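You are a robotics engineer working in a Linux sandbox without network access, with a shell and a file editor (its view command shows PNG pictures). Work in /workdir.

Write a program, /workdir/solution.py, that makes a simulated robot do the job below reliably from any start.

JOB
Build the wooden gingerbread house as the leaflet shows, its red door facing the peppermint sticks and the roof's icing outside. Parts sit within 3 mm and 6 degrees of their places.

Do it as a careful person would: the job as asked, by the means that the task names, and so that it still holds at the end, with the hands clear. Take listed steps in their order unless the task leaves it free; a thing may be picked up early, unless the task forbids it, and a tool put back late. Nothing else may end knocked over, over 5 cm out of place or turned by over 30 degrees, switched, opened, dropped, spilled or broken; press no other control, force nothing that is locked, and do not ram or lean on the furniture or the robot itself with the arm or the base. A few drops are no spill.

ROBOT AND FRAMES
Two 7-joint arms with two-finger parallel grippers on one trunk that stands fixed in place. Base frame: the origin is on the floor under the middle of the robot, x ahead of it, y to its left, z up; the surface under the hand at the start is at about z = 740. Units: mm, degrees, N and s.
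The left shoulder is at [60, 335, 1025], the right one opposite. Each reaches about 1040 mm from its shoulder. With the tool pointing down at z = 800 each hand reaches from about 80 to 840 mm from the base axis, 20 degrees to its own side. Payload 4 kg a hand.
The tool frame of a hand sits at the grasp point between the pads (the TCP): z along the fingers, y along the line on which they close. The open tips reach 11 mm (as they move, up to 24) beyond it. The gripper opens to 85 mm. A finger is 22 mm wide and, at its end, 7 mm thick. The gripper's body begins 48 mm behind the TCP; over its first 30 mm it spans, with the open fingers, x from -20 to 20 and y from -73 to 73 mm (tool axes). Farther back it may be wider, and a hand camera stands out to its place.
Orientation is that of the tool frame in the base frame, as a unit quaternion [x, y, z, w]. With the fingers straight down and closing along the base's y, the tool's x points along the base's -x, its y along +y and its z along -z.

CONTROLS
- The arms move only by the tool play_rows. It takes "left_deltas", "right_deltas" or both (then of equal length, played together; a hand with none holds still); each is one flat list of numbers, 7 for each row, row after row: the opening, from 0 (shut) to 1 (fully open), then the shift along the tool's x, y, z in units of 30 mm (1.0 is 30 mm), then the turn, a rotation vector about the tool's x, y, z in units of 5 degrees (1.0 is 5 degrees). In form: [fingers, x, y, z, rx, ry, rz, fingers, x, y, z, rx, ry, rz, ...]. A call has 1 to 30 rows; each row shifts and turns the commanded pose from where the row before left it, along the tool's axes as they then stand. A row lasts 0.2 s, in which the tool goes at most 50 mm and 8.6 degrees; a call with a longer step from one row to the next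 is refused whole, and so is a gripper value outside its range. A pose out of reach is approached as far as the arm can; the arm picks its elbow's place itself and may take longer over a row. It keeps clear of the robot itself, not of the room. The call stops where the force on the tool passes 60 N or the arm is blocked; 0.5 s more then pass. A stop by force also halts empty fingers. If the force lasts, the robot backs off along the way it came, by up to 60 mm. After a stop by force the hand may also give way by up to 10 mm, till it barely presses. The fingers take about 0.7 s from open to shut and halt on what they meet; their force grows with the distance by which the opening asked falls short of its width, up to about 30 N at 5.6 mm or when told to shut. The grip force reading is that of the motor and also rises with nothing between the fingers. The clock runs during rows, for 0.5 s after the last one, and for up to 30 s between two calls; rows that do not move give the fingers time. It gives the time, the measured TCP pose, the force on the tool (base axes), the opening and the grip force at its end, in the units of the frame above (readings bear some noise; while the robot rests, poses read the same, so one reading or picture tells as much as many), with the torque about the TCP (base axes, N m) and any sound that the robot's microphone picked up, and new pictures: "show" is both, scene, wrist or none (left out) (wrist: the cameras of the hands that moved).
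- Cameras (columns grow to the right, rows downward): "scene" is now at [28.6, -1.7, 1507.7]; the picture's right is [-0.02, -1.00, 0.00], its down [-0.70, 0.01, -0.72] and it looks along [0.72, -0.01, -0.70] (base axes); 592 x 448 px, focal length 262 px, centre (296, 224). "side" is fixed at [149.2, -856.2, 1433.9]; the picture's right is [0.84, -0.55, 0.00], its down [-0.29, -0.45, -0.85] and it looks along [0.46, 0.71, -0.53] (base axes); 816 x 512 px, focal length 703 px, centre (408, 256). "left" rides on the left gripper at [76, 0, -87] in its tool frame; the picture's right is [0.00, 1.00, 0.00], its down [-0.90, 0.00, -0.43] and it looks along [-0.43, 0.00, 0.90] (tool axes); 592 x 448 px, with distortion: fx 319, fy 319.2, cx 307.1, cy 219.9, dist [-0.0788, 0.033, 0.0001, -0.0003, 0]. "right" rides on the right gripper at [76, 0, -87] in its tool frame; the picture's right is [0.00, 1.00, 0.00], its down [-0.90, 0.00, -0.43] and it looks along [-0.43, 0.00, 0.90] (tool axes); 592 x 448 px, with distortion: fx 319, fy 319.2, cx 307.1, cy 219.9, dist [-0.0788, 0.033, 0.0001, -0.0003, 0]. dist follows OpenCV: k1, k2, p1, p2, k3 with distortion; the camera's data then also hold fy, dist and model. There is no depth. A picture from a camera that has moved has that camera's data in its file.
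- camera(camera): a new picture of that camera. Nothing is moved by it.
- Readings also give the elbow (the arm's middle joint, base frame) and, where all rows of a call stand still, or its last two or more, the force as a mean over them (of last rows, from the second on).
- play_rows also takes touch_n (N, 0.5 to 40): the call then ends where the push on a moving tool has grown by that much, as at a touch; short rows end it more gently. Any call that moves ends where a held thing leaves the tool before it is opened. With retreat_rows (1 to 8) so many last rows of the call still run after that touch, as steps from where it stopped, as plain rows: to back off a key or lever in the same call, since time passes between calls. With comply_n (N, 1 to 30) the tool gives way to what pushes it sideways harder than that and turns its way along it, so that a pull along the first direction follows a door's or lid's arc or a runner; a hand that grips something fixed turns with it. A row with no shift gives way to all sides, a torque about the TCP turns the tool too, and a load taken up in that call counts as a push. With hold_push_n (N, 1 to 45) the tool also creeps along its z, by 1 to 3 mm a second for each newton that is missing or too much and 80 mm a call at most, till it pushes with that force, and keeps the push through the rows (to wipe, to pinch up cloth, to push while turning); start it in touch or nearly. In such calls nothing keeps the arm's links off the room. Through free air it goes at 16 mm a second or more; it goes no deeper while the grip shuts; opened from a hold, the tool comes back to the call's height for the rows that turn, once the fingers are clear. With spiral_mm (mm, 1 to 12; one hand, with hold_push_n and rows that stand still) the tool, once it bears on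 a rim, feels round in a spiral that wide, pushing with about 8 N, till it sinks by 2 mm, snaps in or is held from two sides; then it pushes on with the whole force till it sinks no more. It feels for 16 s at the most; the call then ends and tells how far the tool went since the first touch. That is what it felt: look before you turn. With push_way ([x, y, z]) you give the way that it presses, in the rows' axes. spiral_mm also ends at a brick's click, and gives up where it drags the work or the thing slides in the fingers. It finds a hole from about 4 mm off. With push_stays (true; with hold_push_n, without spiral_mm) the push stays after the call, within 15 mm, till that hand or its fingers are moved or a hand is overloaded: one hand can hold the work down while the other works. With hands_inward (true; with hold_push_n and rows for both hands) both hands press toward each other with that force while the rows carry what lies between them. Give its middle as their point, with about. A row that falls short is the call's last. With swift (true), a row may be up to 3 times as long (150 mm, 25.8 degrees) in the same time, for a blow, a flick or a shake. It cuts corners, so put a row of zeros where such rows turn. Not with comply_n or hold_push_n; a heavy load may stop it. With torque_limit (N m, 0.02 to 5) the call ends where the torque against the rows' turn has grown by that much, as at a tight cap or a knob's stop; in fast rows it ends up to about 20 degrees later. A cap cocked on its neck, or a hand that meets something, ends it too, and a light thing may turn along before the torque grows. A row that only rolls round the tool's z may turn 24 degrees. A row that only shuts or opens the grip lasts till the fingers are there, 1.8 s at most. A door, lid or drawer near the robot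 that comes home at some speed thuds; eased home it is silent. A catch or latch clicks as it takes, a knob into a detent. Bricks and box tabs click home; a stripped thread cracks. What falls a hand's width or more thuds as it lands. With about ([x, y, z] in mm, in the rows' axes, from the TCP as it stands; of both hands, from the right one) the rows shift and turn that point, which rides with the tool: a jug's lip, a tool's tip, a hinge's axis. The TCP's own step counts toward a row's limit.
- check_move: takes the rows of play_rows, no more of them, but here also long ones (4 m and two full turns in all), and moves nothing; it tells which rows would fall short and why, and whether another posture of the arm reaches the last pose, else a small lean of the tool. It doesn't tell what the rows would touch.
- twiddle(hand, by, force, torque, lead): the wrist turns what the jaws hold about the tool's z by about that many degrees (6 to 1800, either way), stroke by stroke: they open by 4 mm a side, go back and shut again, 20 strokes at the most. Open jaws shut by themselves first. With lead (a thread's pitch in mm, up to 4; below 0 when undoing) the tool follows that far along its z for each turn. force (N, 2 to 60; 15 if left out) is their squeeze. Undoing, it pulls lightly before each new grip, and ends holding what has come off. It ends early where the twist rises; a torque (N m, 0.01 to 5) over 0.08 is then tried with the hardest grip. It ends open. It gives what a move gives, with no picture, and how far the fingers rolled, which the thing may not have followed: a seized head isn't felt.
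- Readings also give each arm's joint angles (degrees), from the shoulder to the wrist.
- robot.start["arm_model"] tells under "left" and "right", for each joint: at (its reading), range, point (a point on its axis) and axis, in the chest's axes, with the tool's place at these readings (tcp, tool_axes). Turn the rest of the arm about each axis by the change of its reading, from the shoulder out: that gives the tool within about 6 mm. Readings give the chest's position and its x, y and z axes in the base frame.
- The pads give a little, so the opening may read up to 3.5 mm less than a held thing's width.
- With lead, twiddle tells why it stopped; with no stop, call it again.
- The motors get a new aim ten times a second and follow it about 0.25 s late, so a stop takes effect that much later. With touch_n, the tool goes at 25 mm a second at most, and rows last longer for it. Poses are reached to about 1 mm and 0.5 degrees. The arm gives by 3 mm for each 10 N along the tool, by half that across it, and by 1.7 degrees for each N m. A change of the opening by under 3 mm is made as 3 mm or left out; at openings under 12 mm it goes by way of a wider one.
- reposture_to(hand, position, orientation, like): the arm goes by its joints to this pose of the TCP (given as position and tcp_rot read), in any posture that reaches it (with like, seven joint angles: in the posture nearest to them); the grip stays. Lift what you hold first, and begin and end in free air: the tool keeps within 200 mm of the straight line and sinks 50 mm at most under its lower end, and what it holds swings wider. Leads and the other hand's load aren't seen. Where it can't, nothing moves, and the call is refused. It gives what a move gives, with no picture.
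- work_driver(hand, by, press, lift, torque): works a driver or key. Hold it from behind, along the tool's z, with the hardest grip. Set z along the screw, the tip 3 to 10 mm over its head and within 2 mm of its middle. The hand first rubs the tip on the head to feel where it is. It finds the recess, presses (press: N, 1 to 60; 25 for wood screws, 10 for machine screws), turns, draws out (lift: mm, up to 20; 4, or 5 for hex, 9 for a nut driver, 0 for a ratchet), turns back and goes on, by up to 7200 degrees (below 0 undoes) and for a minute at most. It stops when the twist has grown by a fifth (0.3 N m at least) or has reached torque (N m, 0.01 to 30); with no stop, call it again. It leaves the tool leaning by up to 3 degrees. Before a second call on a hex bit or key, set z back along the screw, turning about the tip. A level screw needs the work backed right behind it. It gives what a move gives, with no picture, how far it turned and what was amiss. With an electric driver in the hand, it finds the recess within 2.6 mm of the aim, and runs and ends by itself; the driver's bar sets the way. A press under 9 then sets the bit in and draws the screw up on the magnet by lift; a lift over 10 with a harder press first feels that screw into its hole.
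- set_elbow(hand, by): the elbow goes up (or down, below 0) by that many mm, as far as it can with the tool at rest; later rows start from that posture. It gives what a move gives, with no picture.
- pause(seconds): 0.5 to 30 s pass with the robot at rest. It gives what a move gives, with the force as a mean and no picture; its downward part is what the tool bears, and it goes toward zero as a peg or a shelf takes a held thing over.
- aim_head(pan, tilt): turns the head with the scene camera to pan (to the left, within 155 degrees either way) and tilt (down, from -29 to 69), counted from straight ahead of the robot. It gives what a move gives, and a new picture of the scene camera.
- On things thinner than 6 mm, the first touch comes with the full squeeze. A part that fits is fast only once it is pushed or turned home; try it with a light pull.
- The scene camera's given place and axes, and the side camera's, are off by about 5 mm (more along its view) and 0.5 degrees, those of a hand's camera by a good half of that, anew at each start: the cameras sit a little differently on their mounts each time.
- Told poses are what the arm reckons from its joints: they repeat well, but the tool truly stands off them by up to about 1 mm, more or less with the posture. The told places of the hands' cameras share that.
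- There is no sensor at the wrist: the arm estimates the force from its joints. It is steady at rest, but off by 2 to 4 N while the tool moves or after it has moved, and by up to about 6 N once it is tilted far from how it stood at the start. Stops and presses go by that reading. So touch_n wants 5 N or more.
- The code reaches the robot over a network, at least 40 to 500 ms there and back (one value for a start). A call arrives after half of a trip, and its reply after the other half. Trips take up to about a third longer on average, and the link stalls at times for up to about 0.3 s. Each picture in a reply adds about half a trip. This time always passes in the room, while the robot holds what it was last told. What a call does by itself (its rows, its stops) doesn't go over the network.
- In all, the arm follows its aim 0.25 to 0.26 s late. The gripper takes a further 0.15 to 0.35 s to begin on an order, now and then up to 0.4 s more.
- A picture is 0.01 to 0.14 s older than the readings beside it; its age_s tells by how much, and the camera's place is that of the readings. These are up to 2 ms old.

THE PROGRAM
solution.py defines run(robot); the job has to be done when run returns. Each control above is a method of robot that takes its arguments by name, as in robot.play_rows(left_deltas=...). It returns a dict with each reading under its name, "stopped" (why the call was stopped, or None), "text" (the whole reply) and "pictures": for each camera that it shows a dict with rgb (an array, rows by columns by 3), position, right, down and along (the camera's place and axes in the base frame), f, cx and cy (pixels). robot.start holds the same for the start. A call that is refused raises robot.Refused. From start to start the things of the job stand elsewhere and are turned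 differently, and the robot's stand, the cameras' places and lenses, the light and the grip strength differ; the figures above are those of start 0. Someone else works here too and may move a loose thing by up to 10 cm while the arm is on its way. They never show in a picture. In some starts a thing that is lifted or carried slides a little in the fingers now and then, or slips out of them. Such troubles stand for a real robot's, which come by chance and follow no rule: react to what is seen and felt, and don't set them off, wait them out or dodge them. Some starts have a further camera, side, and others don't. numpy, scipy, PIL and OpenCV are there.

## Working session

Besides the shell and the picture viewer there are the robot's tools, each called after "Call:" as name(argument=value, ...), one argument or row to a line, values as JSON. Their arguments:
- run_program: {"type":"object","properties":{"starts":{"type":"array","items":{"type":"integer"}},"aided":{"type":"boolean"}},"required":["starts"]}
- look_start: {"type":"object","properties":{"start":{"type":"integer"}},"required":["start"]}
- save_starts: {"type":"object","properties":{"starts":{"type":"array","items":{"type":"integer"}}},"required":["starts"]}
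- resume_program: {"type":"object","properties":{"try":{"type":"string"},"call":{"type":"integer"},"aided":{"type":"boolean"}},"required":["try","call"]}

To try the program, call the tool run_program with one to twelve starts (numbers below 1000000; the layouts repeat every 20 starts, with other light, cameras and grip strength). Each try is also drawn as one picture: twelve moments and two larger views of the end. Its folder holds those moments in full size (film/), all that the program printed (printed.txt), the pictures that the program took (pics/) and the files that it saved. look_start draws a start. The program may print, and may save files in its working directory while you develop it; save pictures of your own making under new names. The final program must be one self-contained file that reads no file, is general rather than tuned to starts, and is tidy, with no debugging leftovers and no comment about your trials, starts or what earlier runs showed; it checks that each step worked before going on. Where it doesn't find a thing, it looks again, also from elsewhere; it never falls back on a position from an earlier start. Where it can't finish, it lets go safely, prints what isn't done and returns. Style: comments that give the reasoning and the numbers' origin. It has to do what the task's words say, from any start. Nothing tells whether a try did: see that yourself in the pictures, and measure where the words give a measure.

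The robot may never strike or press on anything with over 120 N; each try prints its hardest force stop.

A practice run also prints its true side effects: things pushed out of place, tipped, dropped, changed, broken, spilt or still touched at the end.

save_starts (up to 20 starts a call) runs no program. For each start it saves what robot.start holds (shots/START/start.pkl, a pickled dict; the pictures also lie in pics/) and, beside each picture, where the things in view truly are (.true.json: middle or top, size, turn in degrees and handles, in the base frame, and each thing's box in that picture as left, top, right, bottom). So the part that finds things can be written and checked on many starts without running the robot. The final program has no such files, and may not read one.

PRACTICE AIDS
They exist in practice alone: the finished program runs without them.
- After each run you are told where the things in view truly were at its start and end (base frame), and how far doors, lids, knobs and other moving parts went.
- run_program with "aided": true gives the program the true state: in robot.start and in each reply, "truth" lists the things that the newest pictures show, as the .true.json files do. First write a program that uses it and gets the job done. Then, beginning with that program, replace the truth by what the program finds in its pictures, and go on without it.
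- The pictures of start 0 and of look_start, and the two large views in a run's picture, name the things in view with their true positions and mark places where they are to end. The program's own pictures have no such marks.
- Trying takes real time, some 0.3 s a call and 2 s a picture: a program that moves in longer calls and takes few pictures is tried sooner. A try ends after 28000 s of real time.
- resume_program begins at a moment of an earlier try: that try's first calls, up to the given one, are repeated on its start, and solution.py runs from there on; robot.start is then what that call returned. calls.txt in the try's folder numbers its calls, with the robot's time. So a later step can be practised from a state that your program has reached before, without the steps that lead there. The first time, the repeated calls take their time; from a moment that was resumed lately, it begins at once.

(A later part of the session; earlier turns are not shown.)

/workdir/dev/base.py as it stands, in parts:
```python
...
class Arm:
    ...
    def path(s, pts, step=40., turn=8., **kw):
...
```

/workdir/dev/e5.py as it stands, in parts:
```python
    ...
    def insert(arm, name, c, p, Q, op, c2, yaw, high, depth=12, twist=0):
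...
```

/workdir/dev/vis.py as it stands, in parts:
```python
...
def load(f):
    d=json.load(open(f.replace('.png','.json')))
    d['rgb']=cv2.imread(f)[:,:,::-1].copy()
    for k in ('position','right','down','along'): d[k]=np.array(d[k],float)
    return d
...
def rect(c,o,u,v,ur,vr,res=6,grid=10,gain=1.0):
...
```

```bash
cd /workdir; cat dev/vis.py dev/mont.py dev/logm.py; cat shots/0/pics/000_scene.true.json | head -80
```

```text
import numpy as np, cv2, json
def load(f):
    d=json.load(open(f.replace('.png','.json')))
    d['rgb']=cv2.imread(f)[:,:,::-1].copy()
    for k in ('position','right','down','along'): d[k]=np.array(d[k],float)
    return d
def proj(c,P):
    P=np.asarray(P,float)-c['position']
    x=P@c['right'];y=P@c['down'];z=P@c['along']
    x=x/z;y=y/z
    if 'dist' in c:
        k1,k2,p1,p2,k3=c['dist']; r2=x*x+y*y; s=1+r2*(k1+r2*(k2+r2*k3))
        x,y=x*s+2*p1*x*y+p2*(r2+2*x*x), y*s+p1*(r2+2*y*y)+2*p2*x*y
    return np.stack([c['f']*x+c['cx'],c.get('fy',c['f'])*y+c['cy']],-1)
def rect(c,o,u,v,ur,vr,res=6,grid=10,gain=1.0):
    us=np.arange(ur[0],ur[1],1/res);vs=np.arange(vr[0],vr[1],1/res)
    U,V=np.meshgrid(us,vs)
    P=np.array(o,float)+U[...,None]*np.array(u,float)+V[...,None]*np.array(v,float)
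    q=proj(c,P).astype(np.float32)
    im=cv2.remap(c['rgb'][:,:,::-1],q[...,0],q[...,1],cv2.INTER_CUBIC)
    im=np.clip(im*gain,0,255).astype(np.uint8)
    if grid:
        ov=im.copy()
        for a in np.arange(np.ceil(ur[0]/grid)*grid,ur[1],grid):
            x=int(round((a-ur[0])*res)); cv2.line(ov,(x,0),(x,im.shape[0]),(255,255,0),1); cv2.putText(im,str(int(a)),(x+2,12),0,0.4,(0,255,255),1); cv2.putText(ov,str(int(a)),(x+2,12),0,0.4,(0,255,255),1)
        for a in np.arange(np.ceil(vr[0]/grid)*grid,vr[1],grid):
            y=int(round((a-vr[0])*res)); cv2.line(ov,(0,y),(im.shape[1],y),(255,255,0),1); cv2.putText(im,str(int(a)),(2,y-2),0,0.4,(0,255,255),1); cv2.putText(ov,str(int(a)),(2,y-2),0,0.4,(0,255,255),1)
        im=cv2.addWeighted(im,0.7,ov,0.3,0)
    return im
import sys,cv2,numpy as np
out=sys.argv[1]; cols=int(sys.argv[2]); sc=float(sys.argv[3])
ims=[]
for f in sys.argv[4:]:
    im=cv2.imread(f); im=cv2.resize(im,None,fx=sc,fy=sc,interpolation=cv2.INTER_CUBIC if sc>1 else cv2.INTER_AREA)
    cv2.putText(im,f.split('/')[-1],(4,14),0,0.5,(0,255,255),1); ims.append(im)
h=max(i.shape[0] for i in ims); w=max(i.shape[1] for i in ims)
ims=[cv2.copyMakeBorder(i,0,h-i.shape[0],0,w-i.shape[1],0) for i in ims]
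while len(ims)%cols: ims.append(np.zeros_like(ims[0]))
cv2.imwrite(out,np.vstack([np.hstack(ims[r:r+cols]) for r in range(0,len(ims),cols)]))
import sys,pickle,cv2,numpy as np
log=pickle.load(open(sys.argv[1],'rb')); out=sys.argv[2]; cols=int(sys.argv[3]); sc=float(sys.argv[4])
idx=[int(a) for a in sys.argv[5:]] or range(len(log))
ims=[]
for i in idx:
    im=np.ascontiguousarray(log[i]['pic']['rgb'][:,:,::-1]); im=(255*(im/255.)**0.8).astype(np.uint8); im=cv2.resize(im,None,fx=sc,fy=sc,interpolation=cv2.INTER_CUBIC if sc>1 else cv2.INTER_AREA)
    cv2.putText(im,f"{i} {log[i]['tag']} {log[i]['cam']}",(4,14),0,0.5,(0,255,255),1); ims.append(im)
h=max(i.shape[0] for i in ims); w=max(i.shape[1] for i in ims)
ims=[cv2.copyMakeBorder(i,0,h-i.shape[0],0,w-i.shape[1],0) for i in ims]
while len(ims)%cols: ims.append(np.zeros_like(ims[0]))
cv2.imwrite(out,np.vstack([np.hstack(ims[r:r+cols]) for r in range(0,len(ims),cols)]))
{"time_s": 0.0, "things": [{"name": "door gable", "centre": [562.0, 250.0, 825.0], "size": [153.0, 9.0, 130.0], "yaw": -90.0, "tilt": 0, "foot_top_z": [760.0, 890.0], "box": [190, 249, 238, 272]}, {"name": "window gable", "centre": [614.0, 250.0, 825.0], "size": [153.0, 6.0, 130.0], "yaw": -90.0, "tilt": 0, "foot_top_z": [760.0, 890.0], "box": [194, 240, 240, 259]}, {"name": "side wall panel", "centre": [514.0, 250.0, 799.0], "size": [82.0, 6.0, 78.0], "yaw": -90.0, "tilt": 0, "foot_top_z": [760.0, 838.0], "box": [197, 272, 228, 286]}, {"name": "side wall panel", "centre": [464.0, 250.0, 799.0], "size": [82.0, 6.0, 78.0], "yaw": -90.0, "tilt": 0, "foot_top_z": [760.0, 838.0], "box": [193, 285, 226, 299]}, {"name": "roof panel", "centre": [617.0, -250.0, 801.0], "size": [125.0, 11.0, 83.0], "yaw": -90.0, "tilt": 0, "foot_top_z": [760.0, 843.0], "box": [344, 243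, 384, 258]}, {"name": "roof panel", "centre": [567.0, -250.0, 801.0], "size": [125.0, 11.0, 83.0], "yaw": -90.0, "tilt": 0, "foot_top_z": [760.0, 843.0], "box": [346, 254, 388, 270]}, {"name": "chimney", "centre": [504.0, -250.0, 792.0], "size": [33.0, 31.0, 64.0], "yaw": -90.0, "tilt": 0, "foot_top_z": [760.0, 824.0], "box": [363, 270, 378, 286]}, {"name": "fir tree", "centre": [409.0, 290.0, 802.0], "size": [46.0, 6.0, 83.0], "yaw": -90.0, "tilt": 0, "foot_top_z": [760.0, 844.0], "box": [186, 302, 202, 316]}, {"name": "fir tree", "centre": [409.0, 210.0, 802.0], "size": [46.0, 6.0, 83.0], "yaw": -90.0, "tilt": 0, "foot_top_z": [760.0, 844.0], "box": [214, 301, 230, 316]}, {"name": "peppermint stick", "centre": [464.0, -195.0, 790.0], "size": [12.0, 12.0, 60.0], "yaw": -90.0, "tilt": 0, "foot_top_z": [760.0, 820.0], "box": [352, 285, 358, 297]}, {"name": "peppermint stick", "centre": [464.0, -305.0, 790.0], "size": [12.0, 12.0, 60.0], "yaw": -90.0, "tilt": 0, "foot_top_z": [760.0, 820.0], "box": [387, 284, 395, 296]}, {"name": "red gumdrop", "centre": [409.0, -305.0, 777.0], "size": [22.0, 22.0, 32.0], "yaw": -90.0, "tilt": 0, "foot_top_z": [760.0, 793.0], "box": [390, 304, 399, 313]}, {"name": "yellow gumdrop", "centre": [409.0, -195.0, 777.0], "size": [22.0, 22.0, 32.0], "yaw": -90.0, "tilt": 0, "foot_top_z": [760.0, 793.0], "box": [354, 305, 362, 314]}, {"name": "green gumdrop", "centre": [409.0, -250.0, 777.0], "size": [22.0, 22.0, 32.0], "yaw": -90.0, "tilt": 0, "foot_top_z": [760.0, 793.0], "box": [372, 305, 380, 314]}, {"name": "slotted block", "centre": [509.0, -250.0, 763.0], "size": [156.0, 250.0, 18.0], "yaw": -90.0, "tilt": 0, "foot_top_z": [754.0, 772.0], "box": [339, 252, 404, 322]}, {"name": "slotted block", "centre": [509.0, 250.0, 763.0], "size": [156.0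, 250.0, 18.0], "yaw": -90.0, "tilt": 0, "foot_top_z": [754.0, 772.0], "box": [180, 255, 245, 326]}]}
```

View /workdir/shots/0/pics/000_scene.png

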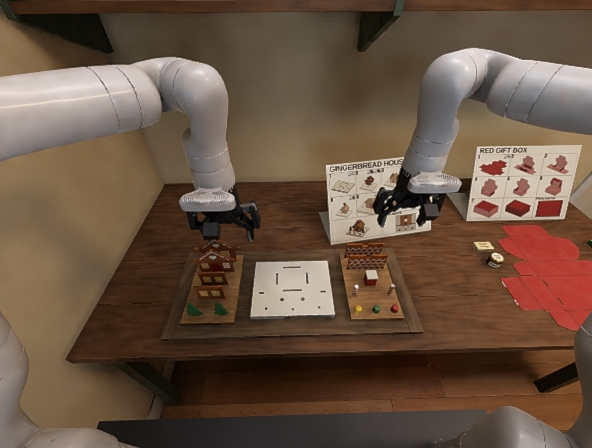

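```bash
cd /workdir; python dev/mont.py v/a.png 4 0.8 $(for i in 1 2 3 4 5 6 7 8 9 10 11 12; do echo shots/$i/pics/000_scene.png; done); python - <<'E'
import pickle
for f in ['runs/007_start0','runs/008_start1','runs/008_start3','runs/008_start19']:
    log=pickle.load(open(f+'/log.pkl','rb'))
    print(f,len(log),[ (i,l['tag']) for i,l in enumerate(log)] if '19' in f else '')
E
ls runs/002_start0/pics | head -50
```

```text
runs/007_start0 39 
runs/008_start1 60 
runs/008_start3 56 
runs/008_start19 18 [(0, 'window gable lifted'), (1, 'window gable over'), (2, 'window gable hover'), (3, 'window gable placed'), (4, 'door gable lifted'), (5, 'door gable over'), (6, 'door gable hover'), (7, 'door gable placed'), (8, 'side wall panel lifted'), (9, 'side wall panel over'), (10, 'side wall panel hover'), (11, 'side wall panel placed'), (12, 'side wall panel lifted'), (13, 'side wall panel over'), (14, 'side wall panel hover'), (15, 'side wall panel placed'), (16, 'roof panel lifted'), (17, 'roof panel hover')]
000_left.json
000_left.png
000_right.json
000_right.png
000_scene.json
000_scene.png
000_side.json
000_side.png
002_right.json
002_right.png
003_right.json
003_right.png
007_left.json
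007_left.png
009_left.json
009_left.png
013_left.json
013_left.png
015_left.json
015_left.png
018_right.json
018_right.png
020_right.json
020_right.png
```

View /workdir/v/a.png

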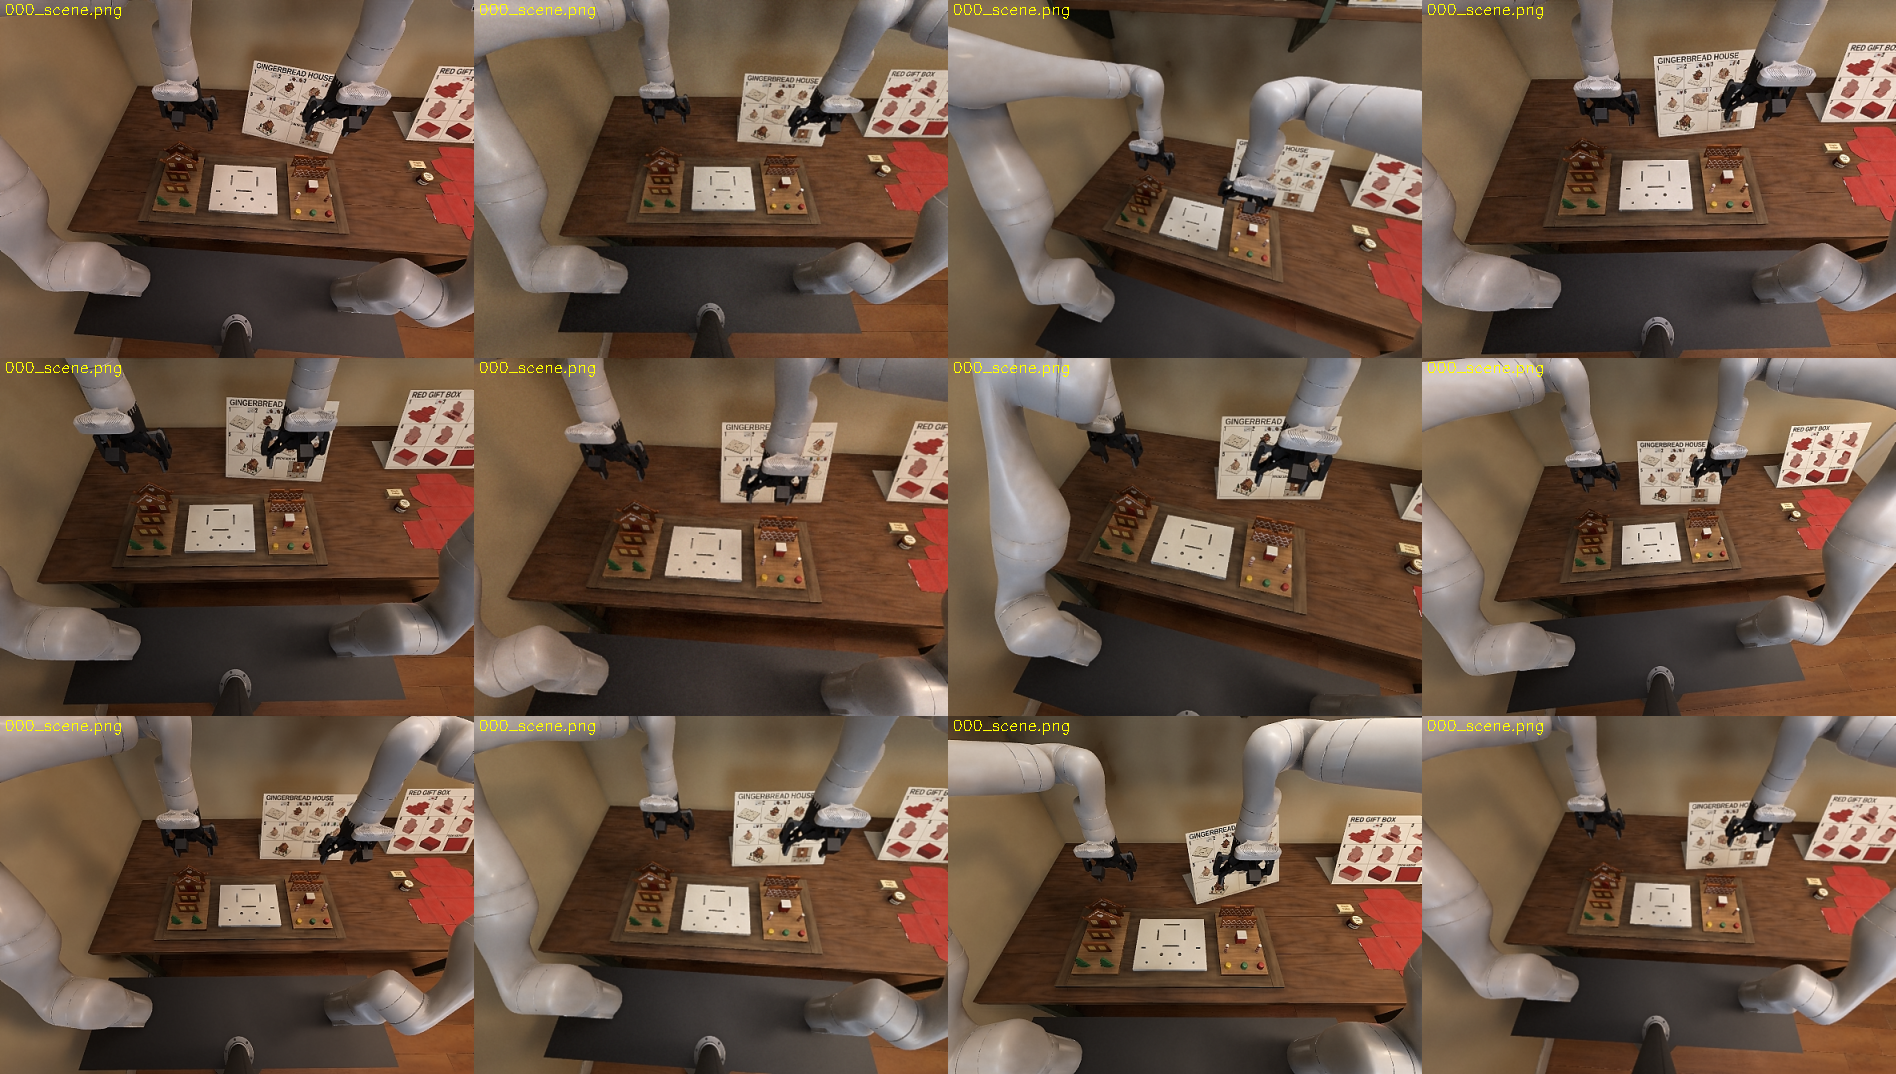

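```bash
cd /workdir; python dev/logm.py runs/008_start1/log.pkl v/a.png 4 0.8 0 1 2 3 4 5 6 7 8 9 10 11 12 13 14 15; python dev/logm.py runs/008_start1/log.pkl v/b.png 4 0.8 16 17 18 19 20 21 22 23 24 25 26 27 28 29 30 31; python dev/mont.py v/c.png 3 1 runs/002_start0/pics/0{02_right,03_right,07_left,09_left,13_left,15_left,18_right,20_right}.png
```

```text
(no output)
```

View /workdir/v/a.png

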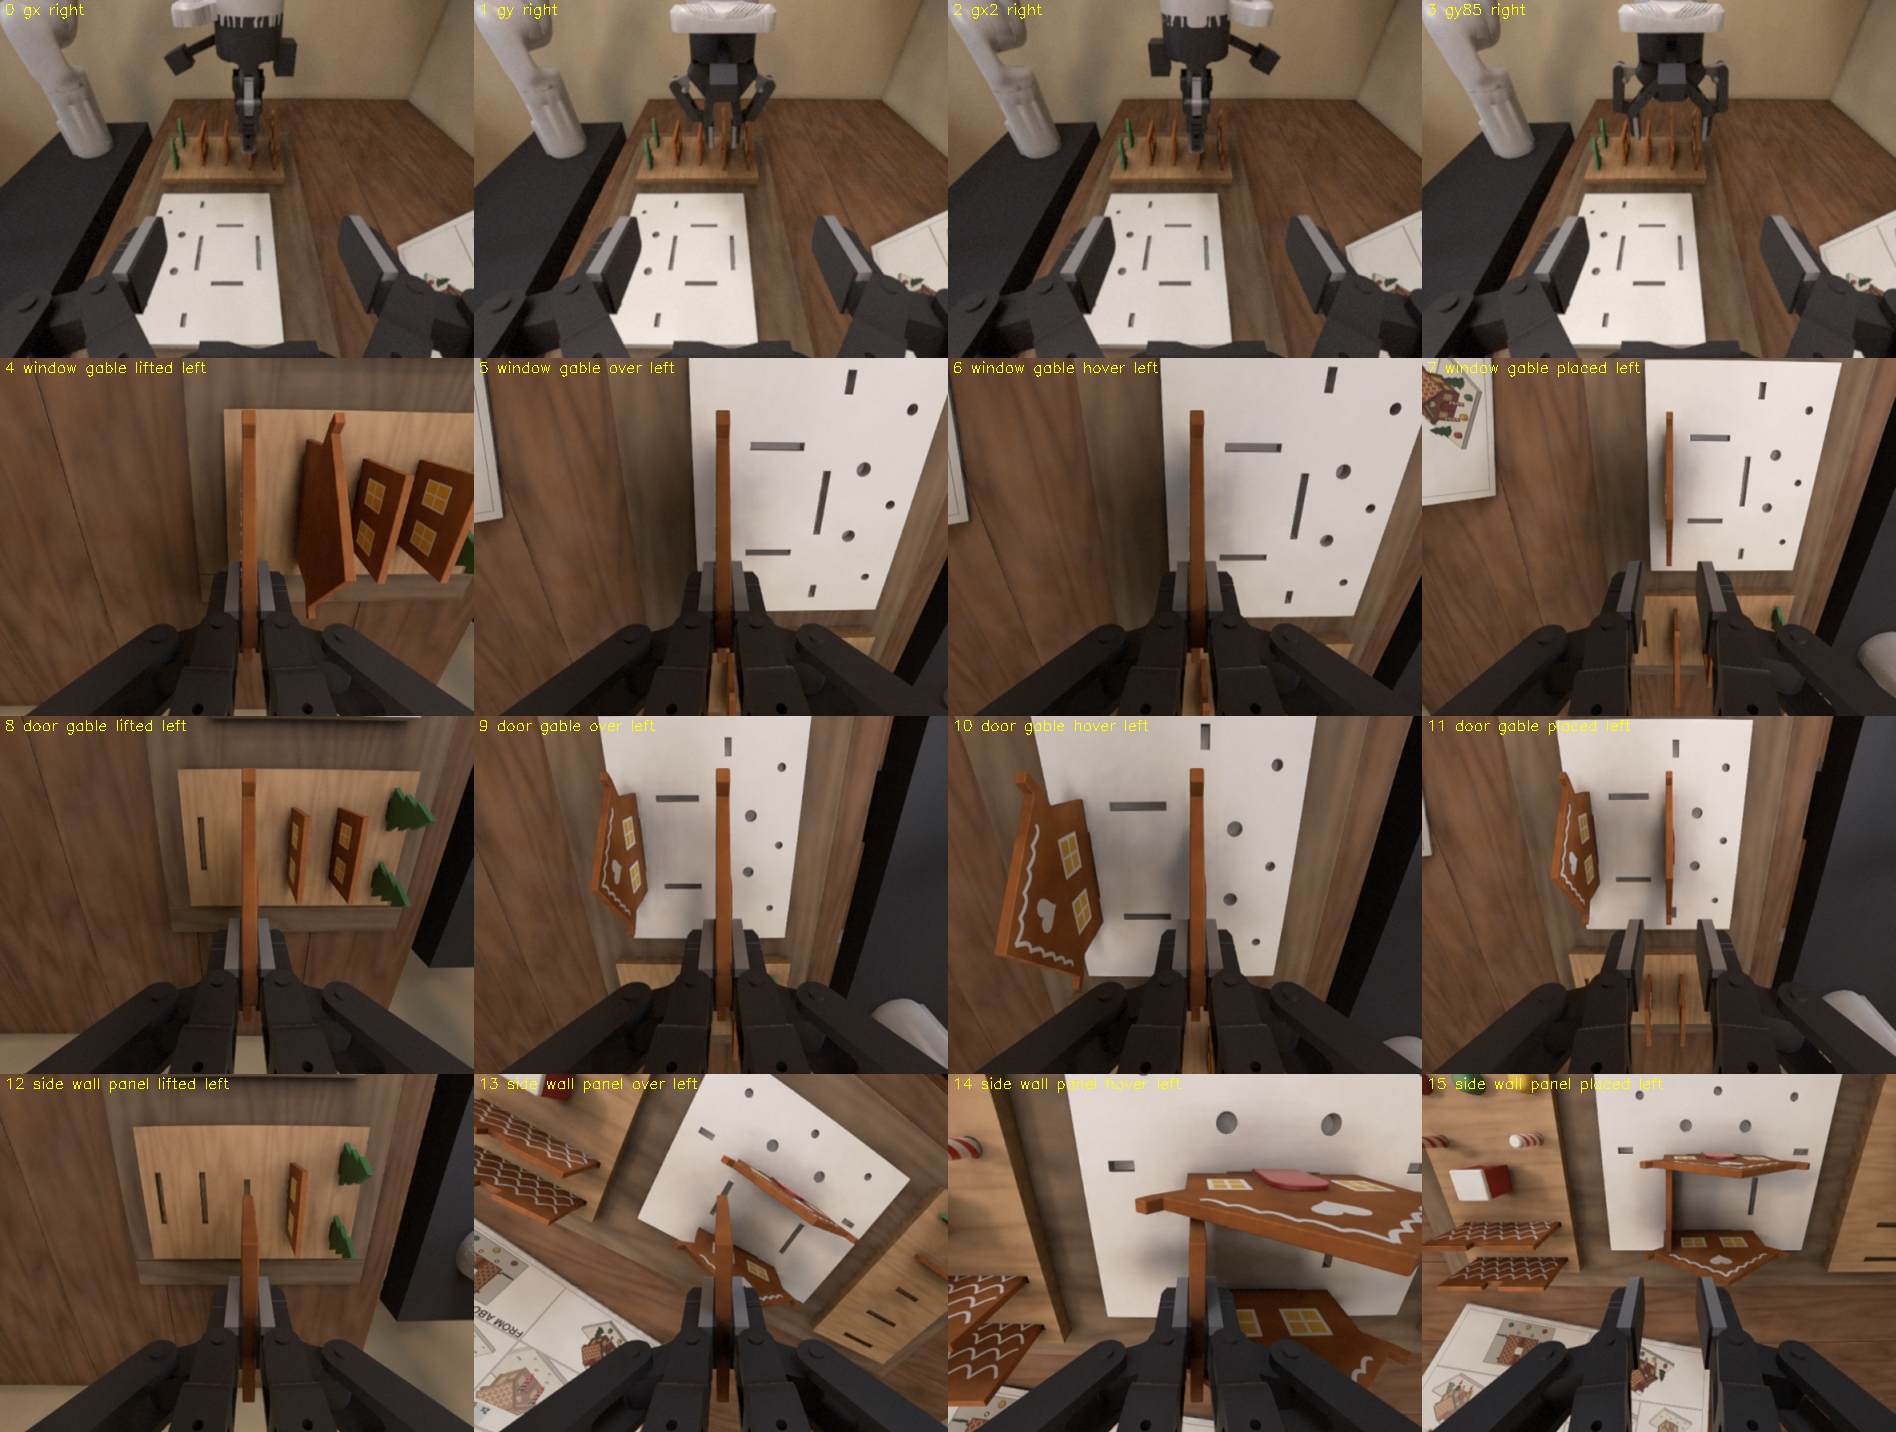

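View /workdir/v/b.png

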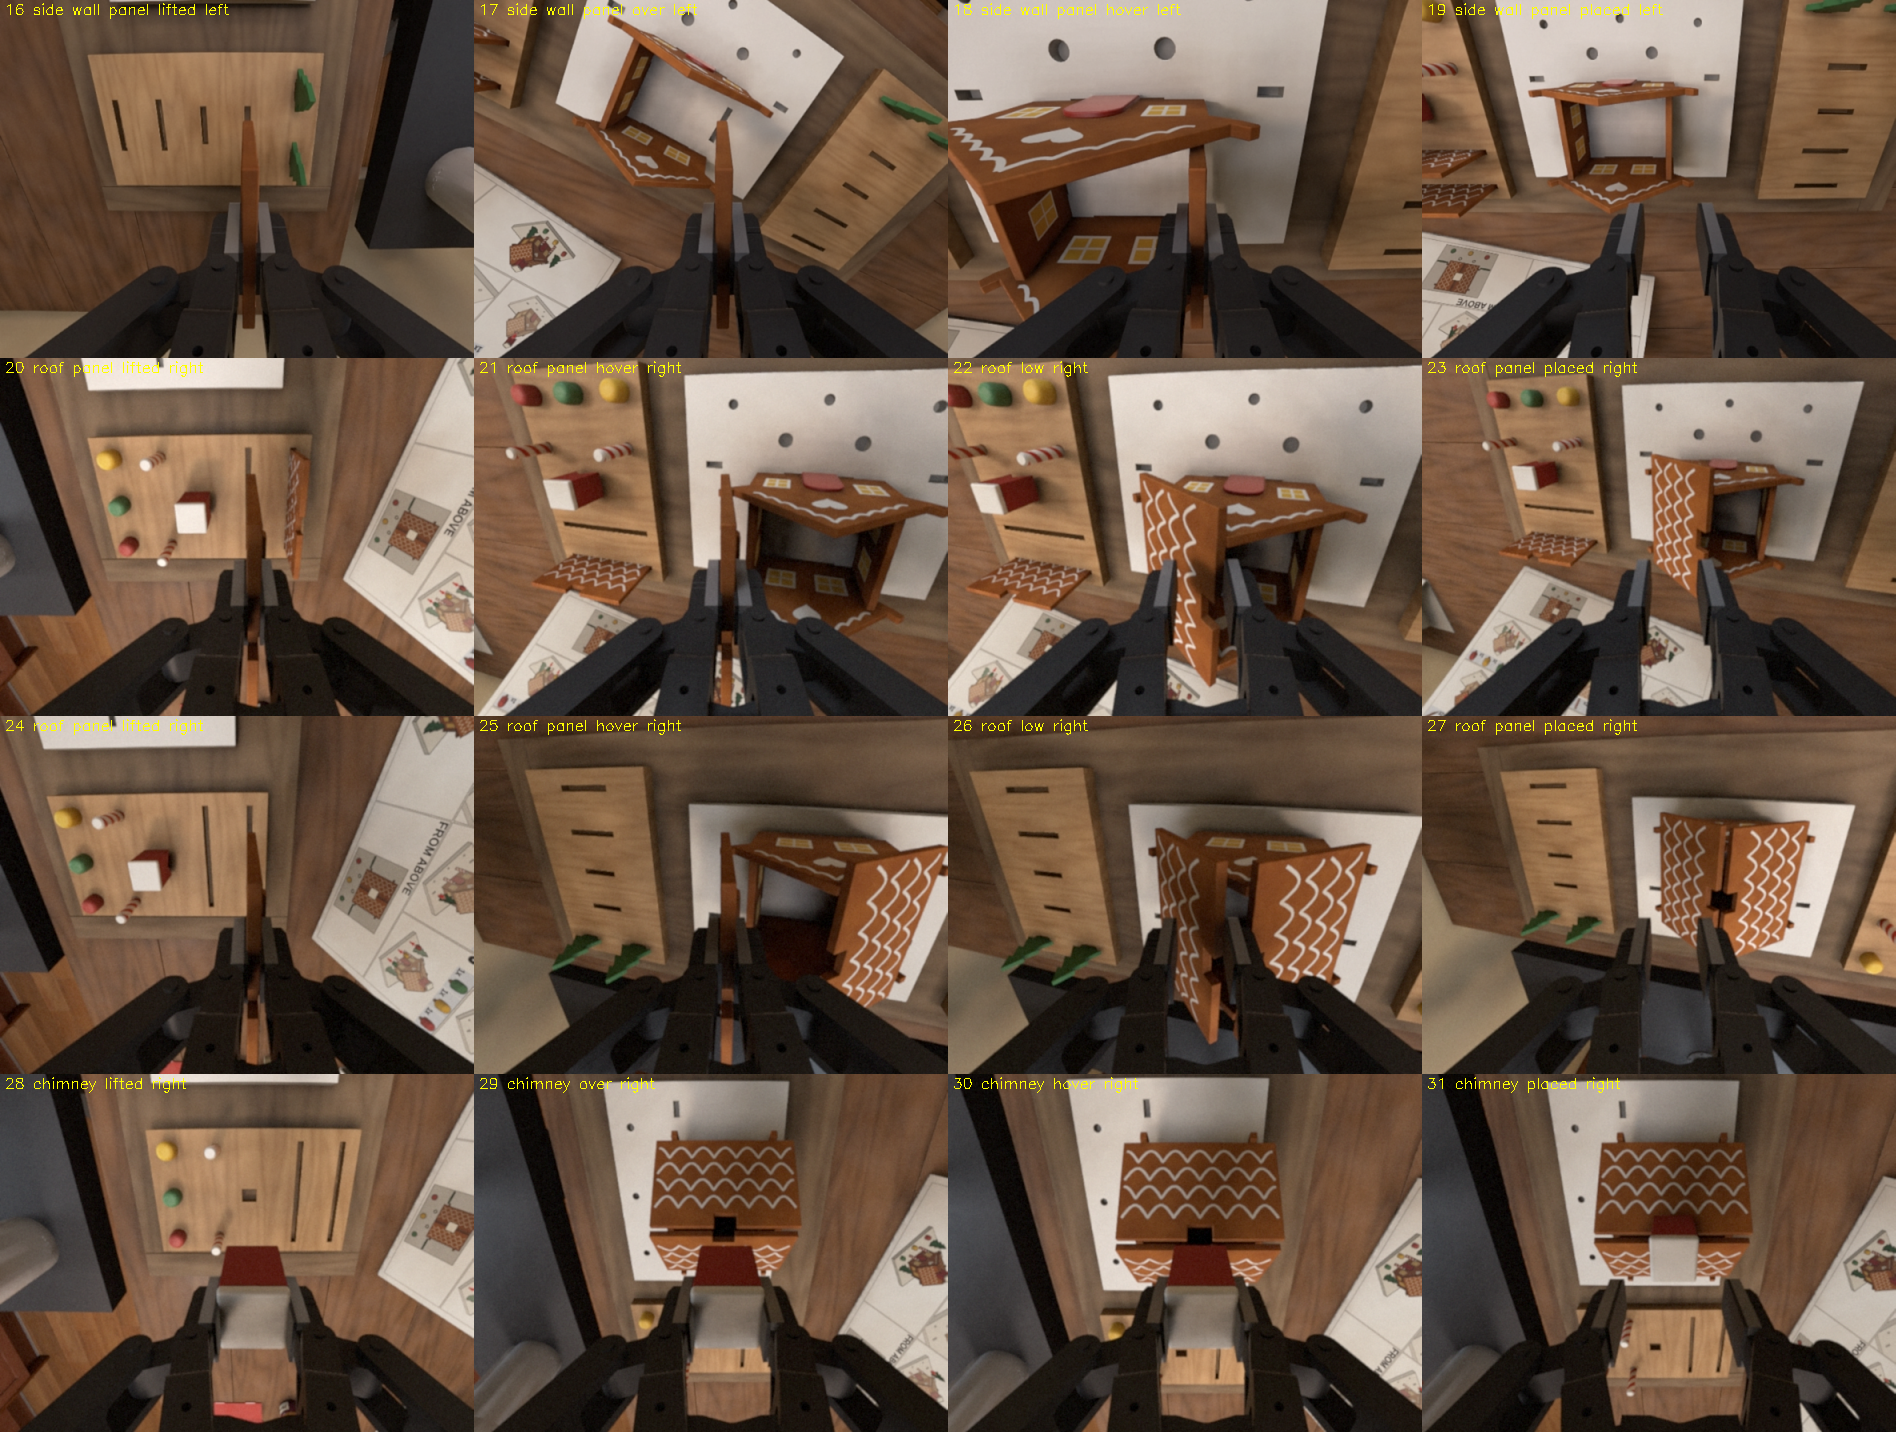

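View /workdir/v/c.png

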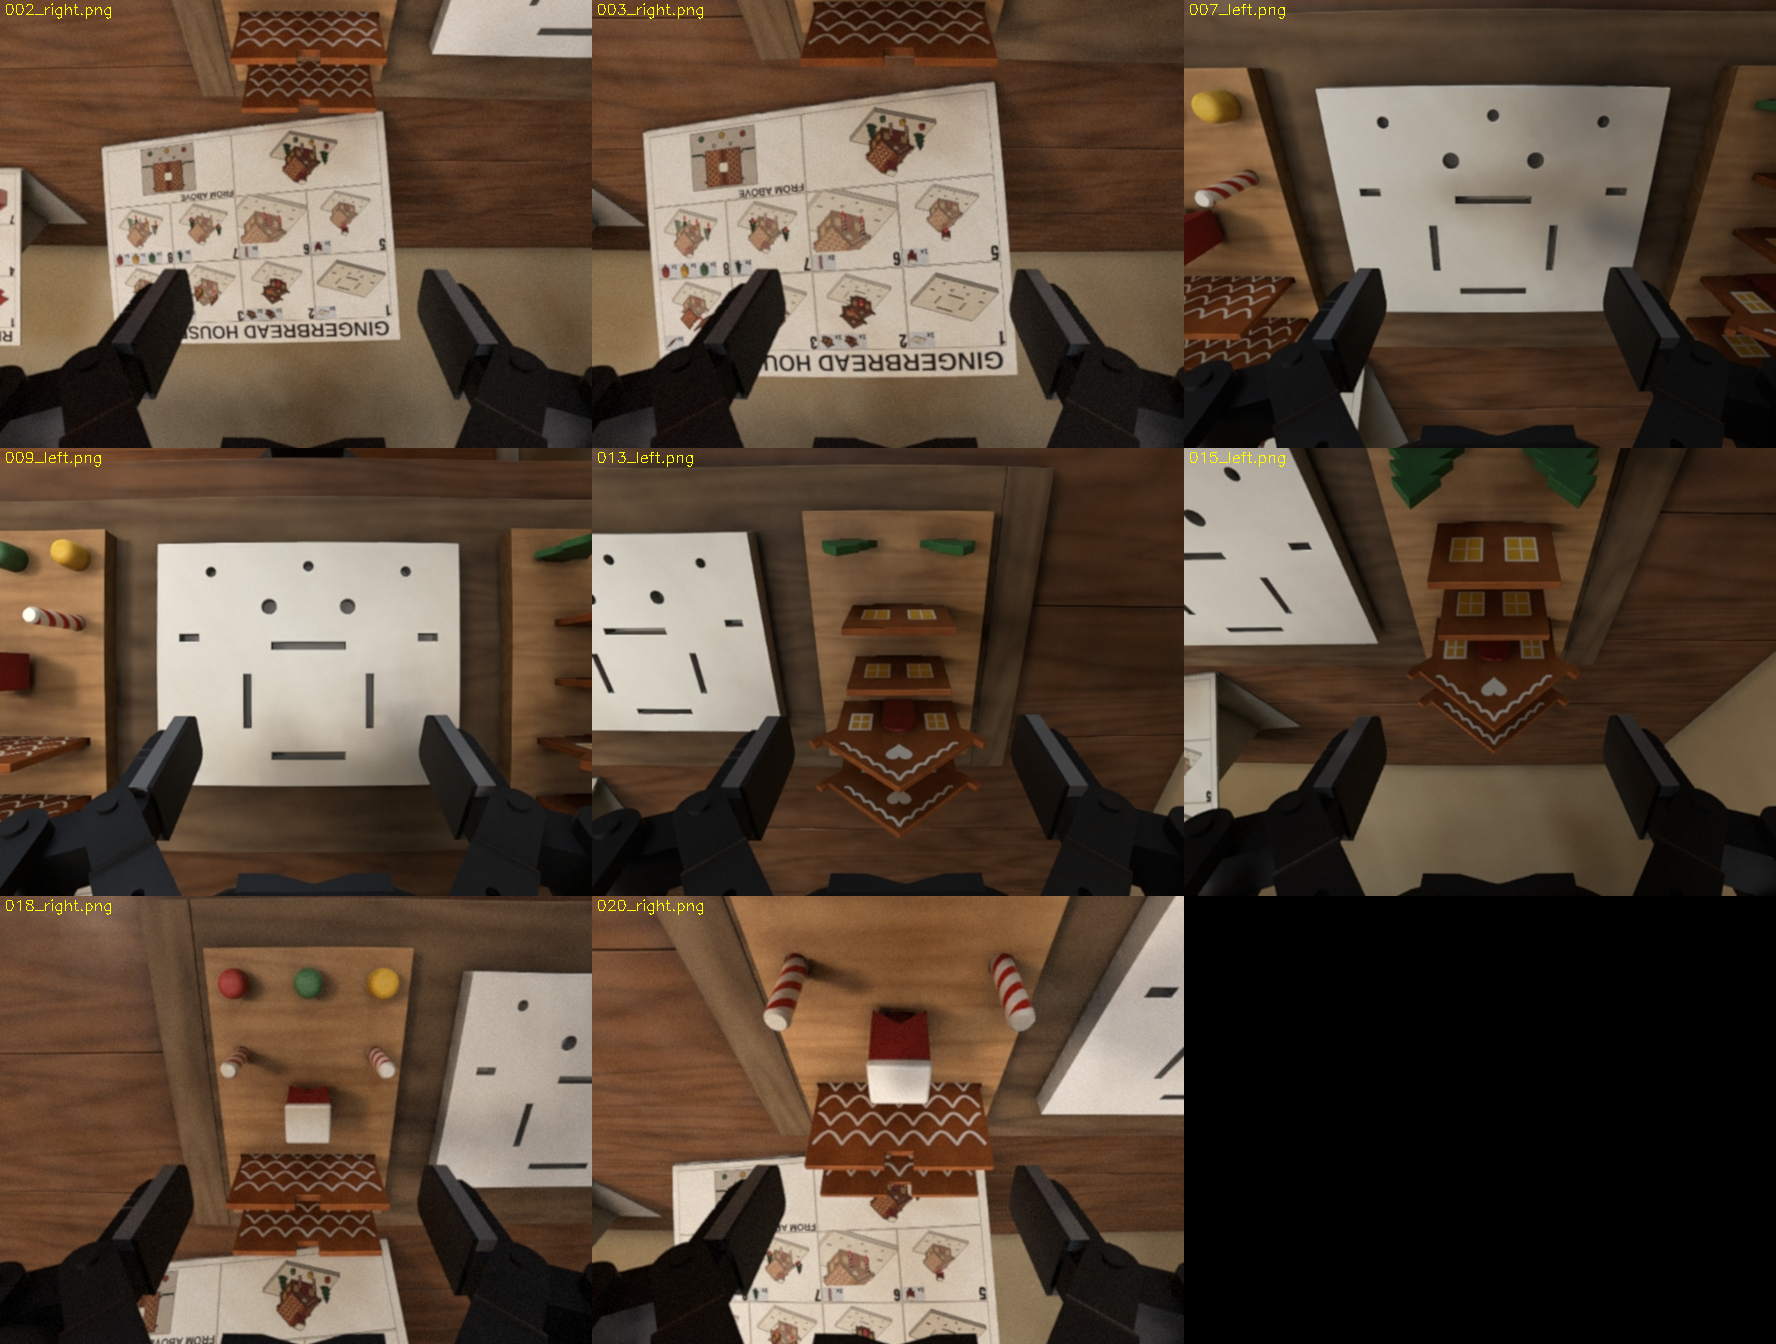

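```bash
cd /workdir; python - <<'E'
import pickle,json,numpy as np
s=pickle.load(open('shots/1/start.pkl','rb'))
print([k for k in s])
am=s['arm_model']
for k,v in am['right'].items() if isinstance(am['right'],dict) else enumerate(am['right']): print(k,v)
print({k:v for k,v in am.items() if k not in('left','right')})
for i in range(20):
    s=pickle.load(open(f'shots/{i}/start.pkl','rb'))
    T={}
    for c in s['pictures']:
        for t in json.load(open(f'shots/{i}/pics/000_{c}.true.json'))['things']: T[t['name']]=t
    print(i,[ (n,T[n]['centre'],T[n]['yaw']) for n in T if 'base' in n or 'leaf' in n or 'window' in n],np.round(s['left_position']),np.round(s['right_position']),np.round(s['right_joint angles']),s['chest position'],list(s['pictures']))
E
grep -h " right t " runs/008_start19/printed.txt | cut -c1-200; grep -h " right t " runs/008_start1/printed.txt | cut -c1-200
```

```text
['stopped', 'text', 'time_s', 'left_position', 'left_tcp_rot', 'left_force', 'left_ft_torque', 'left_grip_width', 'left_grasp_force', 'left_joint angles', 'left_elbow', 'right_position', 'right_tcp_rot', 'right_force', 'right_ft_torque', 'right_grip_width', 'right_grasp_force', 'right_joint angles', 'right_elbow', 'chest position', 'chest axes', 'head pan, tilt', 'pictures', 'arm_model']
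at [-31.43, 21.56, -72.2, 88.81, 20.58, 84.62, 138.48]
range [[-175.0, 175.0], [-126.0, 126.0], [-175.0, 175.0], [2.0, 145.0], [-175.0, 175.0], [-117.0, 117.0], [-175.0, 175.0]]
point [[60.0, -330.0, -128.4], [57.2, -334.6, 0.0], [119.8, -380.3, 195.7], [182.0, -416.0, 393.5], [333.6, -273.9, 376.4], [412.4, -203.8, 366.6], [412.4, -203.6, 199.1]]
axis [[0.0, 0.0, 1.0], [0.5214, 0.8533, 0.0], [-0.3136, 0.1916, -0.93], [-0.5962, 0.7226, 0.3499], [-0.7455, -0.66, 0.0929], [-0.6629, 0.7487, -0.0001], [-0.0007, -0.0004, 1.0]]
slides [False, False, False, False, False, False, False]
tcp [412.5, -203.5, 57.1]
tool_axes [[-1.0, -0.0001, -0.0007], [-0.0001, 1.0, 0.0004], [0.0007, 0.0004, -1.0]]
{}
0 [('window gable', [614.0, 250.0, 825.0], -90.0)] [ 438.  139. 1078.] [ 476. -262. 1079.] [-34.  30. -72.  81.  28.  89. 144.] [0.0, 0.1, 1024.9] ['scene', 'right', 'left', 'side']
1 [('window gable', [514.0, 250.0, 825.0], -90.0)] [ 433.  153. 1054.] [ 413. -203. 1082.] [-31.  22. -72.  89.  21.  85. 138.] [0.1, 0.0, 1024.7] ['scene', 'right', 'left', 'side']
2 [('window gable', [514.0, 200.0, 825.0], -90.0)] [ 525.  144. 1019.] [ 452. -302. 1038.] [-46.  32. -80.  92.  32.  83. 143.] [-0.0, -0.1, 1024.8] ['scene', 'right', 'left', 'side']
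3 [('window gable', [564.0, 350.0, 825.0], -90.0), ('snow base', [449.0, 100.0, 764.0], -90.0)] [ 476.  261. 1016.] [ 372.  -53. 1052.] [ 34.  16.  -9.  87.   2.  77. 136.] [-0.0, -0.1, 1025.0] ['scene', 'right', 'left', 'side']
4 [('window gable', [514.0, 250.0, 825.0], -90.0), ('snow base', [399.0, 0.0, 764.0], -90.0)] [ 446.  112. 1036.] [ 403. -221. 1091.] [-38.  19. -75.  90.  19.  86. 142.] [0.2, -0.2, 1024.8] ['scene', 'right', 'left', 'side']
5 [('window gable', [564.0, 300.0, 825.0], -90.0)] [ 410.  208. 1104.] [ 438. -141. 1085.] [ -1.  19. -39.  80.  12.  85. 142.] [0.0, -0.2, 1024.9] ['scene', 'right', 'left', 'side']
6 [('window gable', [564.0, 300.0, 825.0], -90.0)] [ 478.  258. 1076.] [ 446. -113. 1049.] [  6.  22. -35.  82.  13.  79. 139.] [-0.1, -0.1, 1025.0] ['scene', 'right', 'left', 'side']
7 [('window gable', [564.0, 350.0, 825.0], -90.0)] [ 526.  346. 1019.] [ 452.  -88. 1097.] [ 18.  22. -22.  71.   8.  88. 142.] [0.1, 0.0, 1024.7] ['scene', 'right', 'left', 'side']
8 [('window gable', [564.0, 250.0, 825.0], -90.0)] [ 521.  156. 1039.] [ 498. -218. 1055.] [-20.  30. -57.  79.  24.  84. 144.] [0.2, 0.0, 1024.8] ['scene', 'right', 'left', 'side']
9 [('window gable', [564.0, 200.0, 825.0], -90.0)] [ 442.  126. 1080.] [ 442. -316. 1041.] [-50.  38. -91.  94.  39.  88. 137.] [0.0, 0.3, 1024.8] ['scene', 'right', 'left', 'side']
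10 [('window gable', [514.0, 250.0, 825.0], -90.0), ('snow base', [399.0, 0.0, 764.0], -90.0)] [ 520.  156. 1013.] [ 408. -213. 1084.] [-35.  20. -74.  90.  20.  85. 140.] [-0.1, 0.1, 1024.7] ['scene', 'right', 'left', 'side']
11 [('window gable', [514.0, 300.0, 825.0], -90.0)] [ 499.  216. 1009.] [ 436. -147. 1058.] [ -4.  20. -41.  86.  13.  80. 141.] [-0.1, -0.0, 1025.0] ['scene', 'right', 'left', 'side']
12 [('window gable', [514.0, 250.0, 825.0], -90.0)] [ 504.  203. 1046.] [ 479. -256. 1057.] [-34.  34. -76.  84.  33.  88. 139.] [-0.1, 0.0, 1024.5] ['scene', 'right', 'left', 'side']
13 [('window gable', [514.0, 250.0, 825.0], -90.0), ('gingerbread house leaflet', [745.0, -282.0, 873.0], -81.0)] [ 442.  124. 1082.] [ 485. -246. 1048.] [-28.  29. -63.  84.  26.  83. 144.] [-0.0, -0.0, 1024.8] ['scene', 'right', 'left', 'side']
14 [('window gable', [514.0, 300.0, 825.0], -90.0)] [ 499.  217. 1034.] [ 440. -134. 1055.] [  0.  21. -38.  84.  13.  80. 141.] [0.1, 0.1, 1024.8] ['scene', 'right', 'left', 'side']
15 [('window gable', [614.0, 350.0, 825.0], -90.0)] [ 439.  321. 1061.] [ 433. -154. 1062.] [ -6.  19. -43.  86.  13.  80. 142.] [0.0, -0.1, 1024.8] ['scene', 'right', 'left', 'side']
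16 [('window gable', [564.0, 200.0, 825.0], -90.0), ('gingerbread house leaflet', [763.0, -239.0, 873.0], -91.0)] [ 437.  143. 1101.] [ 503. -341.  998.] [  39.   30.   64.   92.  -27.   76. -152.] [-0.0, 0.0, 1025.0] ['scene', 'right', 'left', 'side']
17 [('window gable', [514.0, 250.0, 825.0], -90.0), ('gingerbread house leaflet', [701.0, -205.0, 873.0], -85.0)] [ 427.  170. 1088.] [ 471. -271. 1016.] [-38.  39. -82.  91.  39.  84. 134.] [0.1, -0.0, 1024.8] ['scene', 'right', 'left', 'side']
18 [('window gable', [564.0, 200.0, 825.0], -90.0)] [ 436.  144. 1065.] [ 512. -364. 1028.] [  30.   26.   52.   86.  -20.   78. -156.] [-0.1, 0.1, 1024.8] ['scene', 'right', 'left', 'side']
19 [('window gable', [514.0, 150.0, 825.0], -90.0)] [ 541.   46. 1096.] [ 434. -328. 1085.] [121. -35.  82.  91.  35.  94. 141.] [-0.1, -0.1, 1024.8] ['scene', 'right', 'left', 'side']
== roof panel grip right t 94.1 p [ 463.7 -328.6  837.5] err [-0.14 -0.43 -0.38] f [1.1 0.  1.5] w 6.0 q [141.7, -40.2, 126.8, 113.0, 43.0, 49.1, 51.2]  []
touch 0.2 right t 103.4 p [ 407.2 -146.1  915.3] err [0.21 0.57 0.  ] f [-0.2  1.8  0.6] w 6.0 q [172.2, -46.3, 106.7, 102.3, 50.3, 84.4, 99.8] stopped in row 5 (right hand): the force on the to []
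== roof panel grip right t 110.2 p [ 464.3 -228.9  837.5] err [ 0.27 -0.95 -0.39] f [-1.  -0.7 -1.3] w 6.0 q [-10.8, 36.0, -36.1, 108.6, 29.6, 44.6, 48.2]  []
touch 0.5 right t 119.2 p [406.9 -46.4 915.6] err [-0.1   0.28  0.  ] f [0.  0.7 1.6] w 6.0 q [15.4, 46.3, -57.0, 86.1, 43.4, 84.4, 100.9] stopped in row 5 (right hand): the force on the to []
lowered right t 124.0 p [406.8  -8.5 911.5] err [-0.15 -0.39  0.05] f [ 0.1 -2.7 -0.7] w 24.0 q [21.0, 49.1, -55.4, 80.1, 43.7, 86.6, 100.0]  []
out right t 125.7 p [406.5  -5.8 921.5] err [-0.37 -0.25  0.21] f [ 0.1 -0.9 -0.8] w 24.0 q [21.3, 48.6, -55.6, 78.9, 43.2, 87.8, 100.5]  []
== roof panel grip right t 133.3 p [ 513.8 -228.6  837.7] err [-0.19 -0.56 -0.26] f [ 1.8 -1.6 -1.2] w 6.0 q [-10.9, 41.1, -36.7, 98.7, 30.4, 50.6, 51.2]  []
touch 2.8 right t 142.2 p [451.4  46.5 917.9] err [ 0.46 -0.13  0.  ] f [ 1.1 -0.1 -0.1] w 6.0 q [22.3, 34.3, -23.5, 89.2, 2.5, 48.7, -42.1] stopped in row 5 (right hand): the force on the to []
lowered right t 146.0 p [451.   15.  920.1] err [-0.01 -0.88  0.07] f [ 2.1 -0.7 -0.4] w 24.0 q [18.3, 32.0, -24.2, 92.9, 1.3, 47.7, -39.0]  []
out right t 147.7 p [451.3  13.2 930. ] err [ 0.25 -0.09  0.17] f [ 2.5 -0.5 -2. ] w 24.0 q [18.0, 31.2, -24.4, 92.3, 1.0, 49.2, -38.8]  []
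== chimney grip right t 155.9 p [ 403.8 -250.2  821.7] err [-0.18 -0.19 -0.16] f [ 1.3 -0.2 -0.6] w 30.4 q [-10.2, 31.1, -31.5, 121.1, 28.1, 35.1, 49.0]  []
touch -0.9 right t 167.8 p [430.1  -0.1 931.8] err [ 1.1 -0.1  2.1] f [-0.4 -2.6  2.2] w 30.4 q [18.6, 36.9, -39.0, 85.2, 24.4, 66.8, 28.3]  []
== peppermint stick grip right t 176.6 p [ 364.6 -194.9  822.7] err [0.55 0.11 0.62] f [ 0.1 -0.5 -1.3] w 12.0 q [9.5, 33.2, -32.7, 119.3, 38.0, 46.8, 20.9]  []
touch 0.5 right t 187.3 p [352.4  31.7 824.5] err [ 0.4 -0.3 -0. ] f [ 2.  -1.7  0.6] w 12.0 q [25.9, 44.8, -49.6, 106.9, 59.5, 52.4, 72.5] stopped in row 7 (right hand): the force on the to []
== peppermint stick grip right t 198.4 p [ 364.6 -305.6  822.3] err [ 0.51 -0.57  0.28] f [-0.7 -1.3 -1.1] w 12.0 q [-8.0, 29.0, -31.8, 127.7, 42.8, 40.1, 32.8]  []
touch 0.4 right t 208.7 p [351.8 -32.1 824.4] err [-0.2 -0.1  3.4] f [ 0.1 -2.3  7. ] w 12.0 q [18.5, 40.2, -49.8, 116.8, 61.3, 46.8, 72.3]  []
== red gumdrop grip right t 280.2 p [ 309. -305.  801.] err [ 0.01 -0.   -0.  ] f [ 2.  -0.4 -0.7] w 20.8 q [-145.0, -28.5, -134.7, 140.2, -48.0, 27.2, 141.2]  []
touch -0.3 right t 290.6 p [321.1  80.  802.7] err [-0.05  0.    2.7 ] f [ 0.4 -2.2  4.5] w 20.8 q [-108.0, -43.2, -152.5, 96.4, -25.6, 46.7, 147.0]  []
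== yellow gumdrop grip right t 301.6 p [ 309.2 -195.8  801.3] err [ 0.2  -0.74  0.27] f [ 1.1 -0.2 -0.4] w 20.8 q [-124.5, -30.1, -137.7, 134.4, -43.1, 29.6, 111.8]  []
touch 0.1 right t 311.9 p [318.2   0.1 803.1] err [-0.8  0.1  3.1] f [-1.7 -2.7  5.8] w 20.8 q [-114.5, -36.7, -155.7, 109.8, -23.1, 38.4, 152.8]  []
== green gumdrop grip right t 323.0 p [ 309.2 -250.1  800.6] err [ 0.23 -0.09 -0.37] f [-0.4 -1.1 -0.9] w 20.8 q [-138.5, -27.3, -142.5, 138.3, -40.9, 25.1, 120.7]  []
touch -0.4 right t 333.7 p [320.9 -80.6 803. ] err [-0.01 -0.47  0.  ] f [-0.4 -0.8  0. ] w 20.8 q [-124.2, -31.5, -158.3, 121.1, -21.9, 31.1, 161.6] stopped in row 7 (right hand): the force on the to
```

```bash
cd /workdir; python - <<'E'
import sys; sys.path.insert(0,'dev')
from vis import *
np.set_printoptions(suppress=True,precision=0)
c=load('shots/0/pics/000_scene.png')
def hit(c,u,v,z):
    d=c['along']+(u-c['cx'])/c['f']*c['right']+(v-c['cy'])/c['f']*c['down']
    return c['position']+d*(z-c['position'][2])/d[2]
for u,v in [(163,184),(66,360),(592,350),(590,182)]: print(hit(c,u,v,740))
im=rect(c,(0,0,740),(0,-1,0),(-1,0,0),(-900,1000),(-1100,0),res=0.8,grid=100)
cv2.imwrite('v/a.png',im)
E
python dev/mont.py v/b.png 2 1 shots/0/pics/000_side.png shots/19/pics/000_side.png
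```

```text
[1121.  641.  740.]
[298. 623. 740.]
[ 296. -839.  740.]
[ 1096. -1505.   740.]
```

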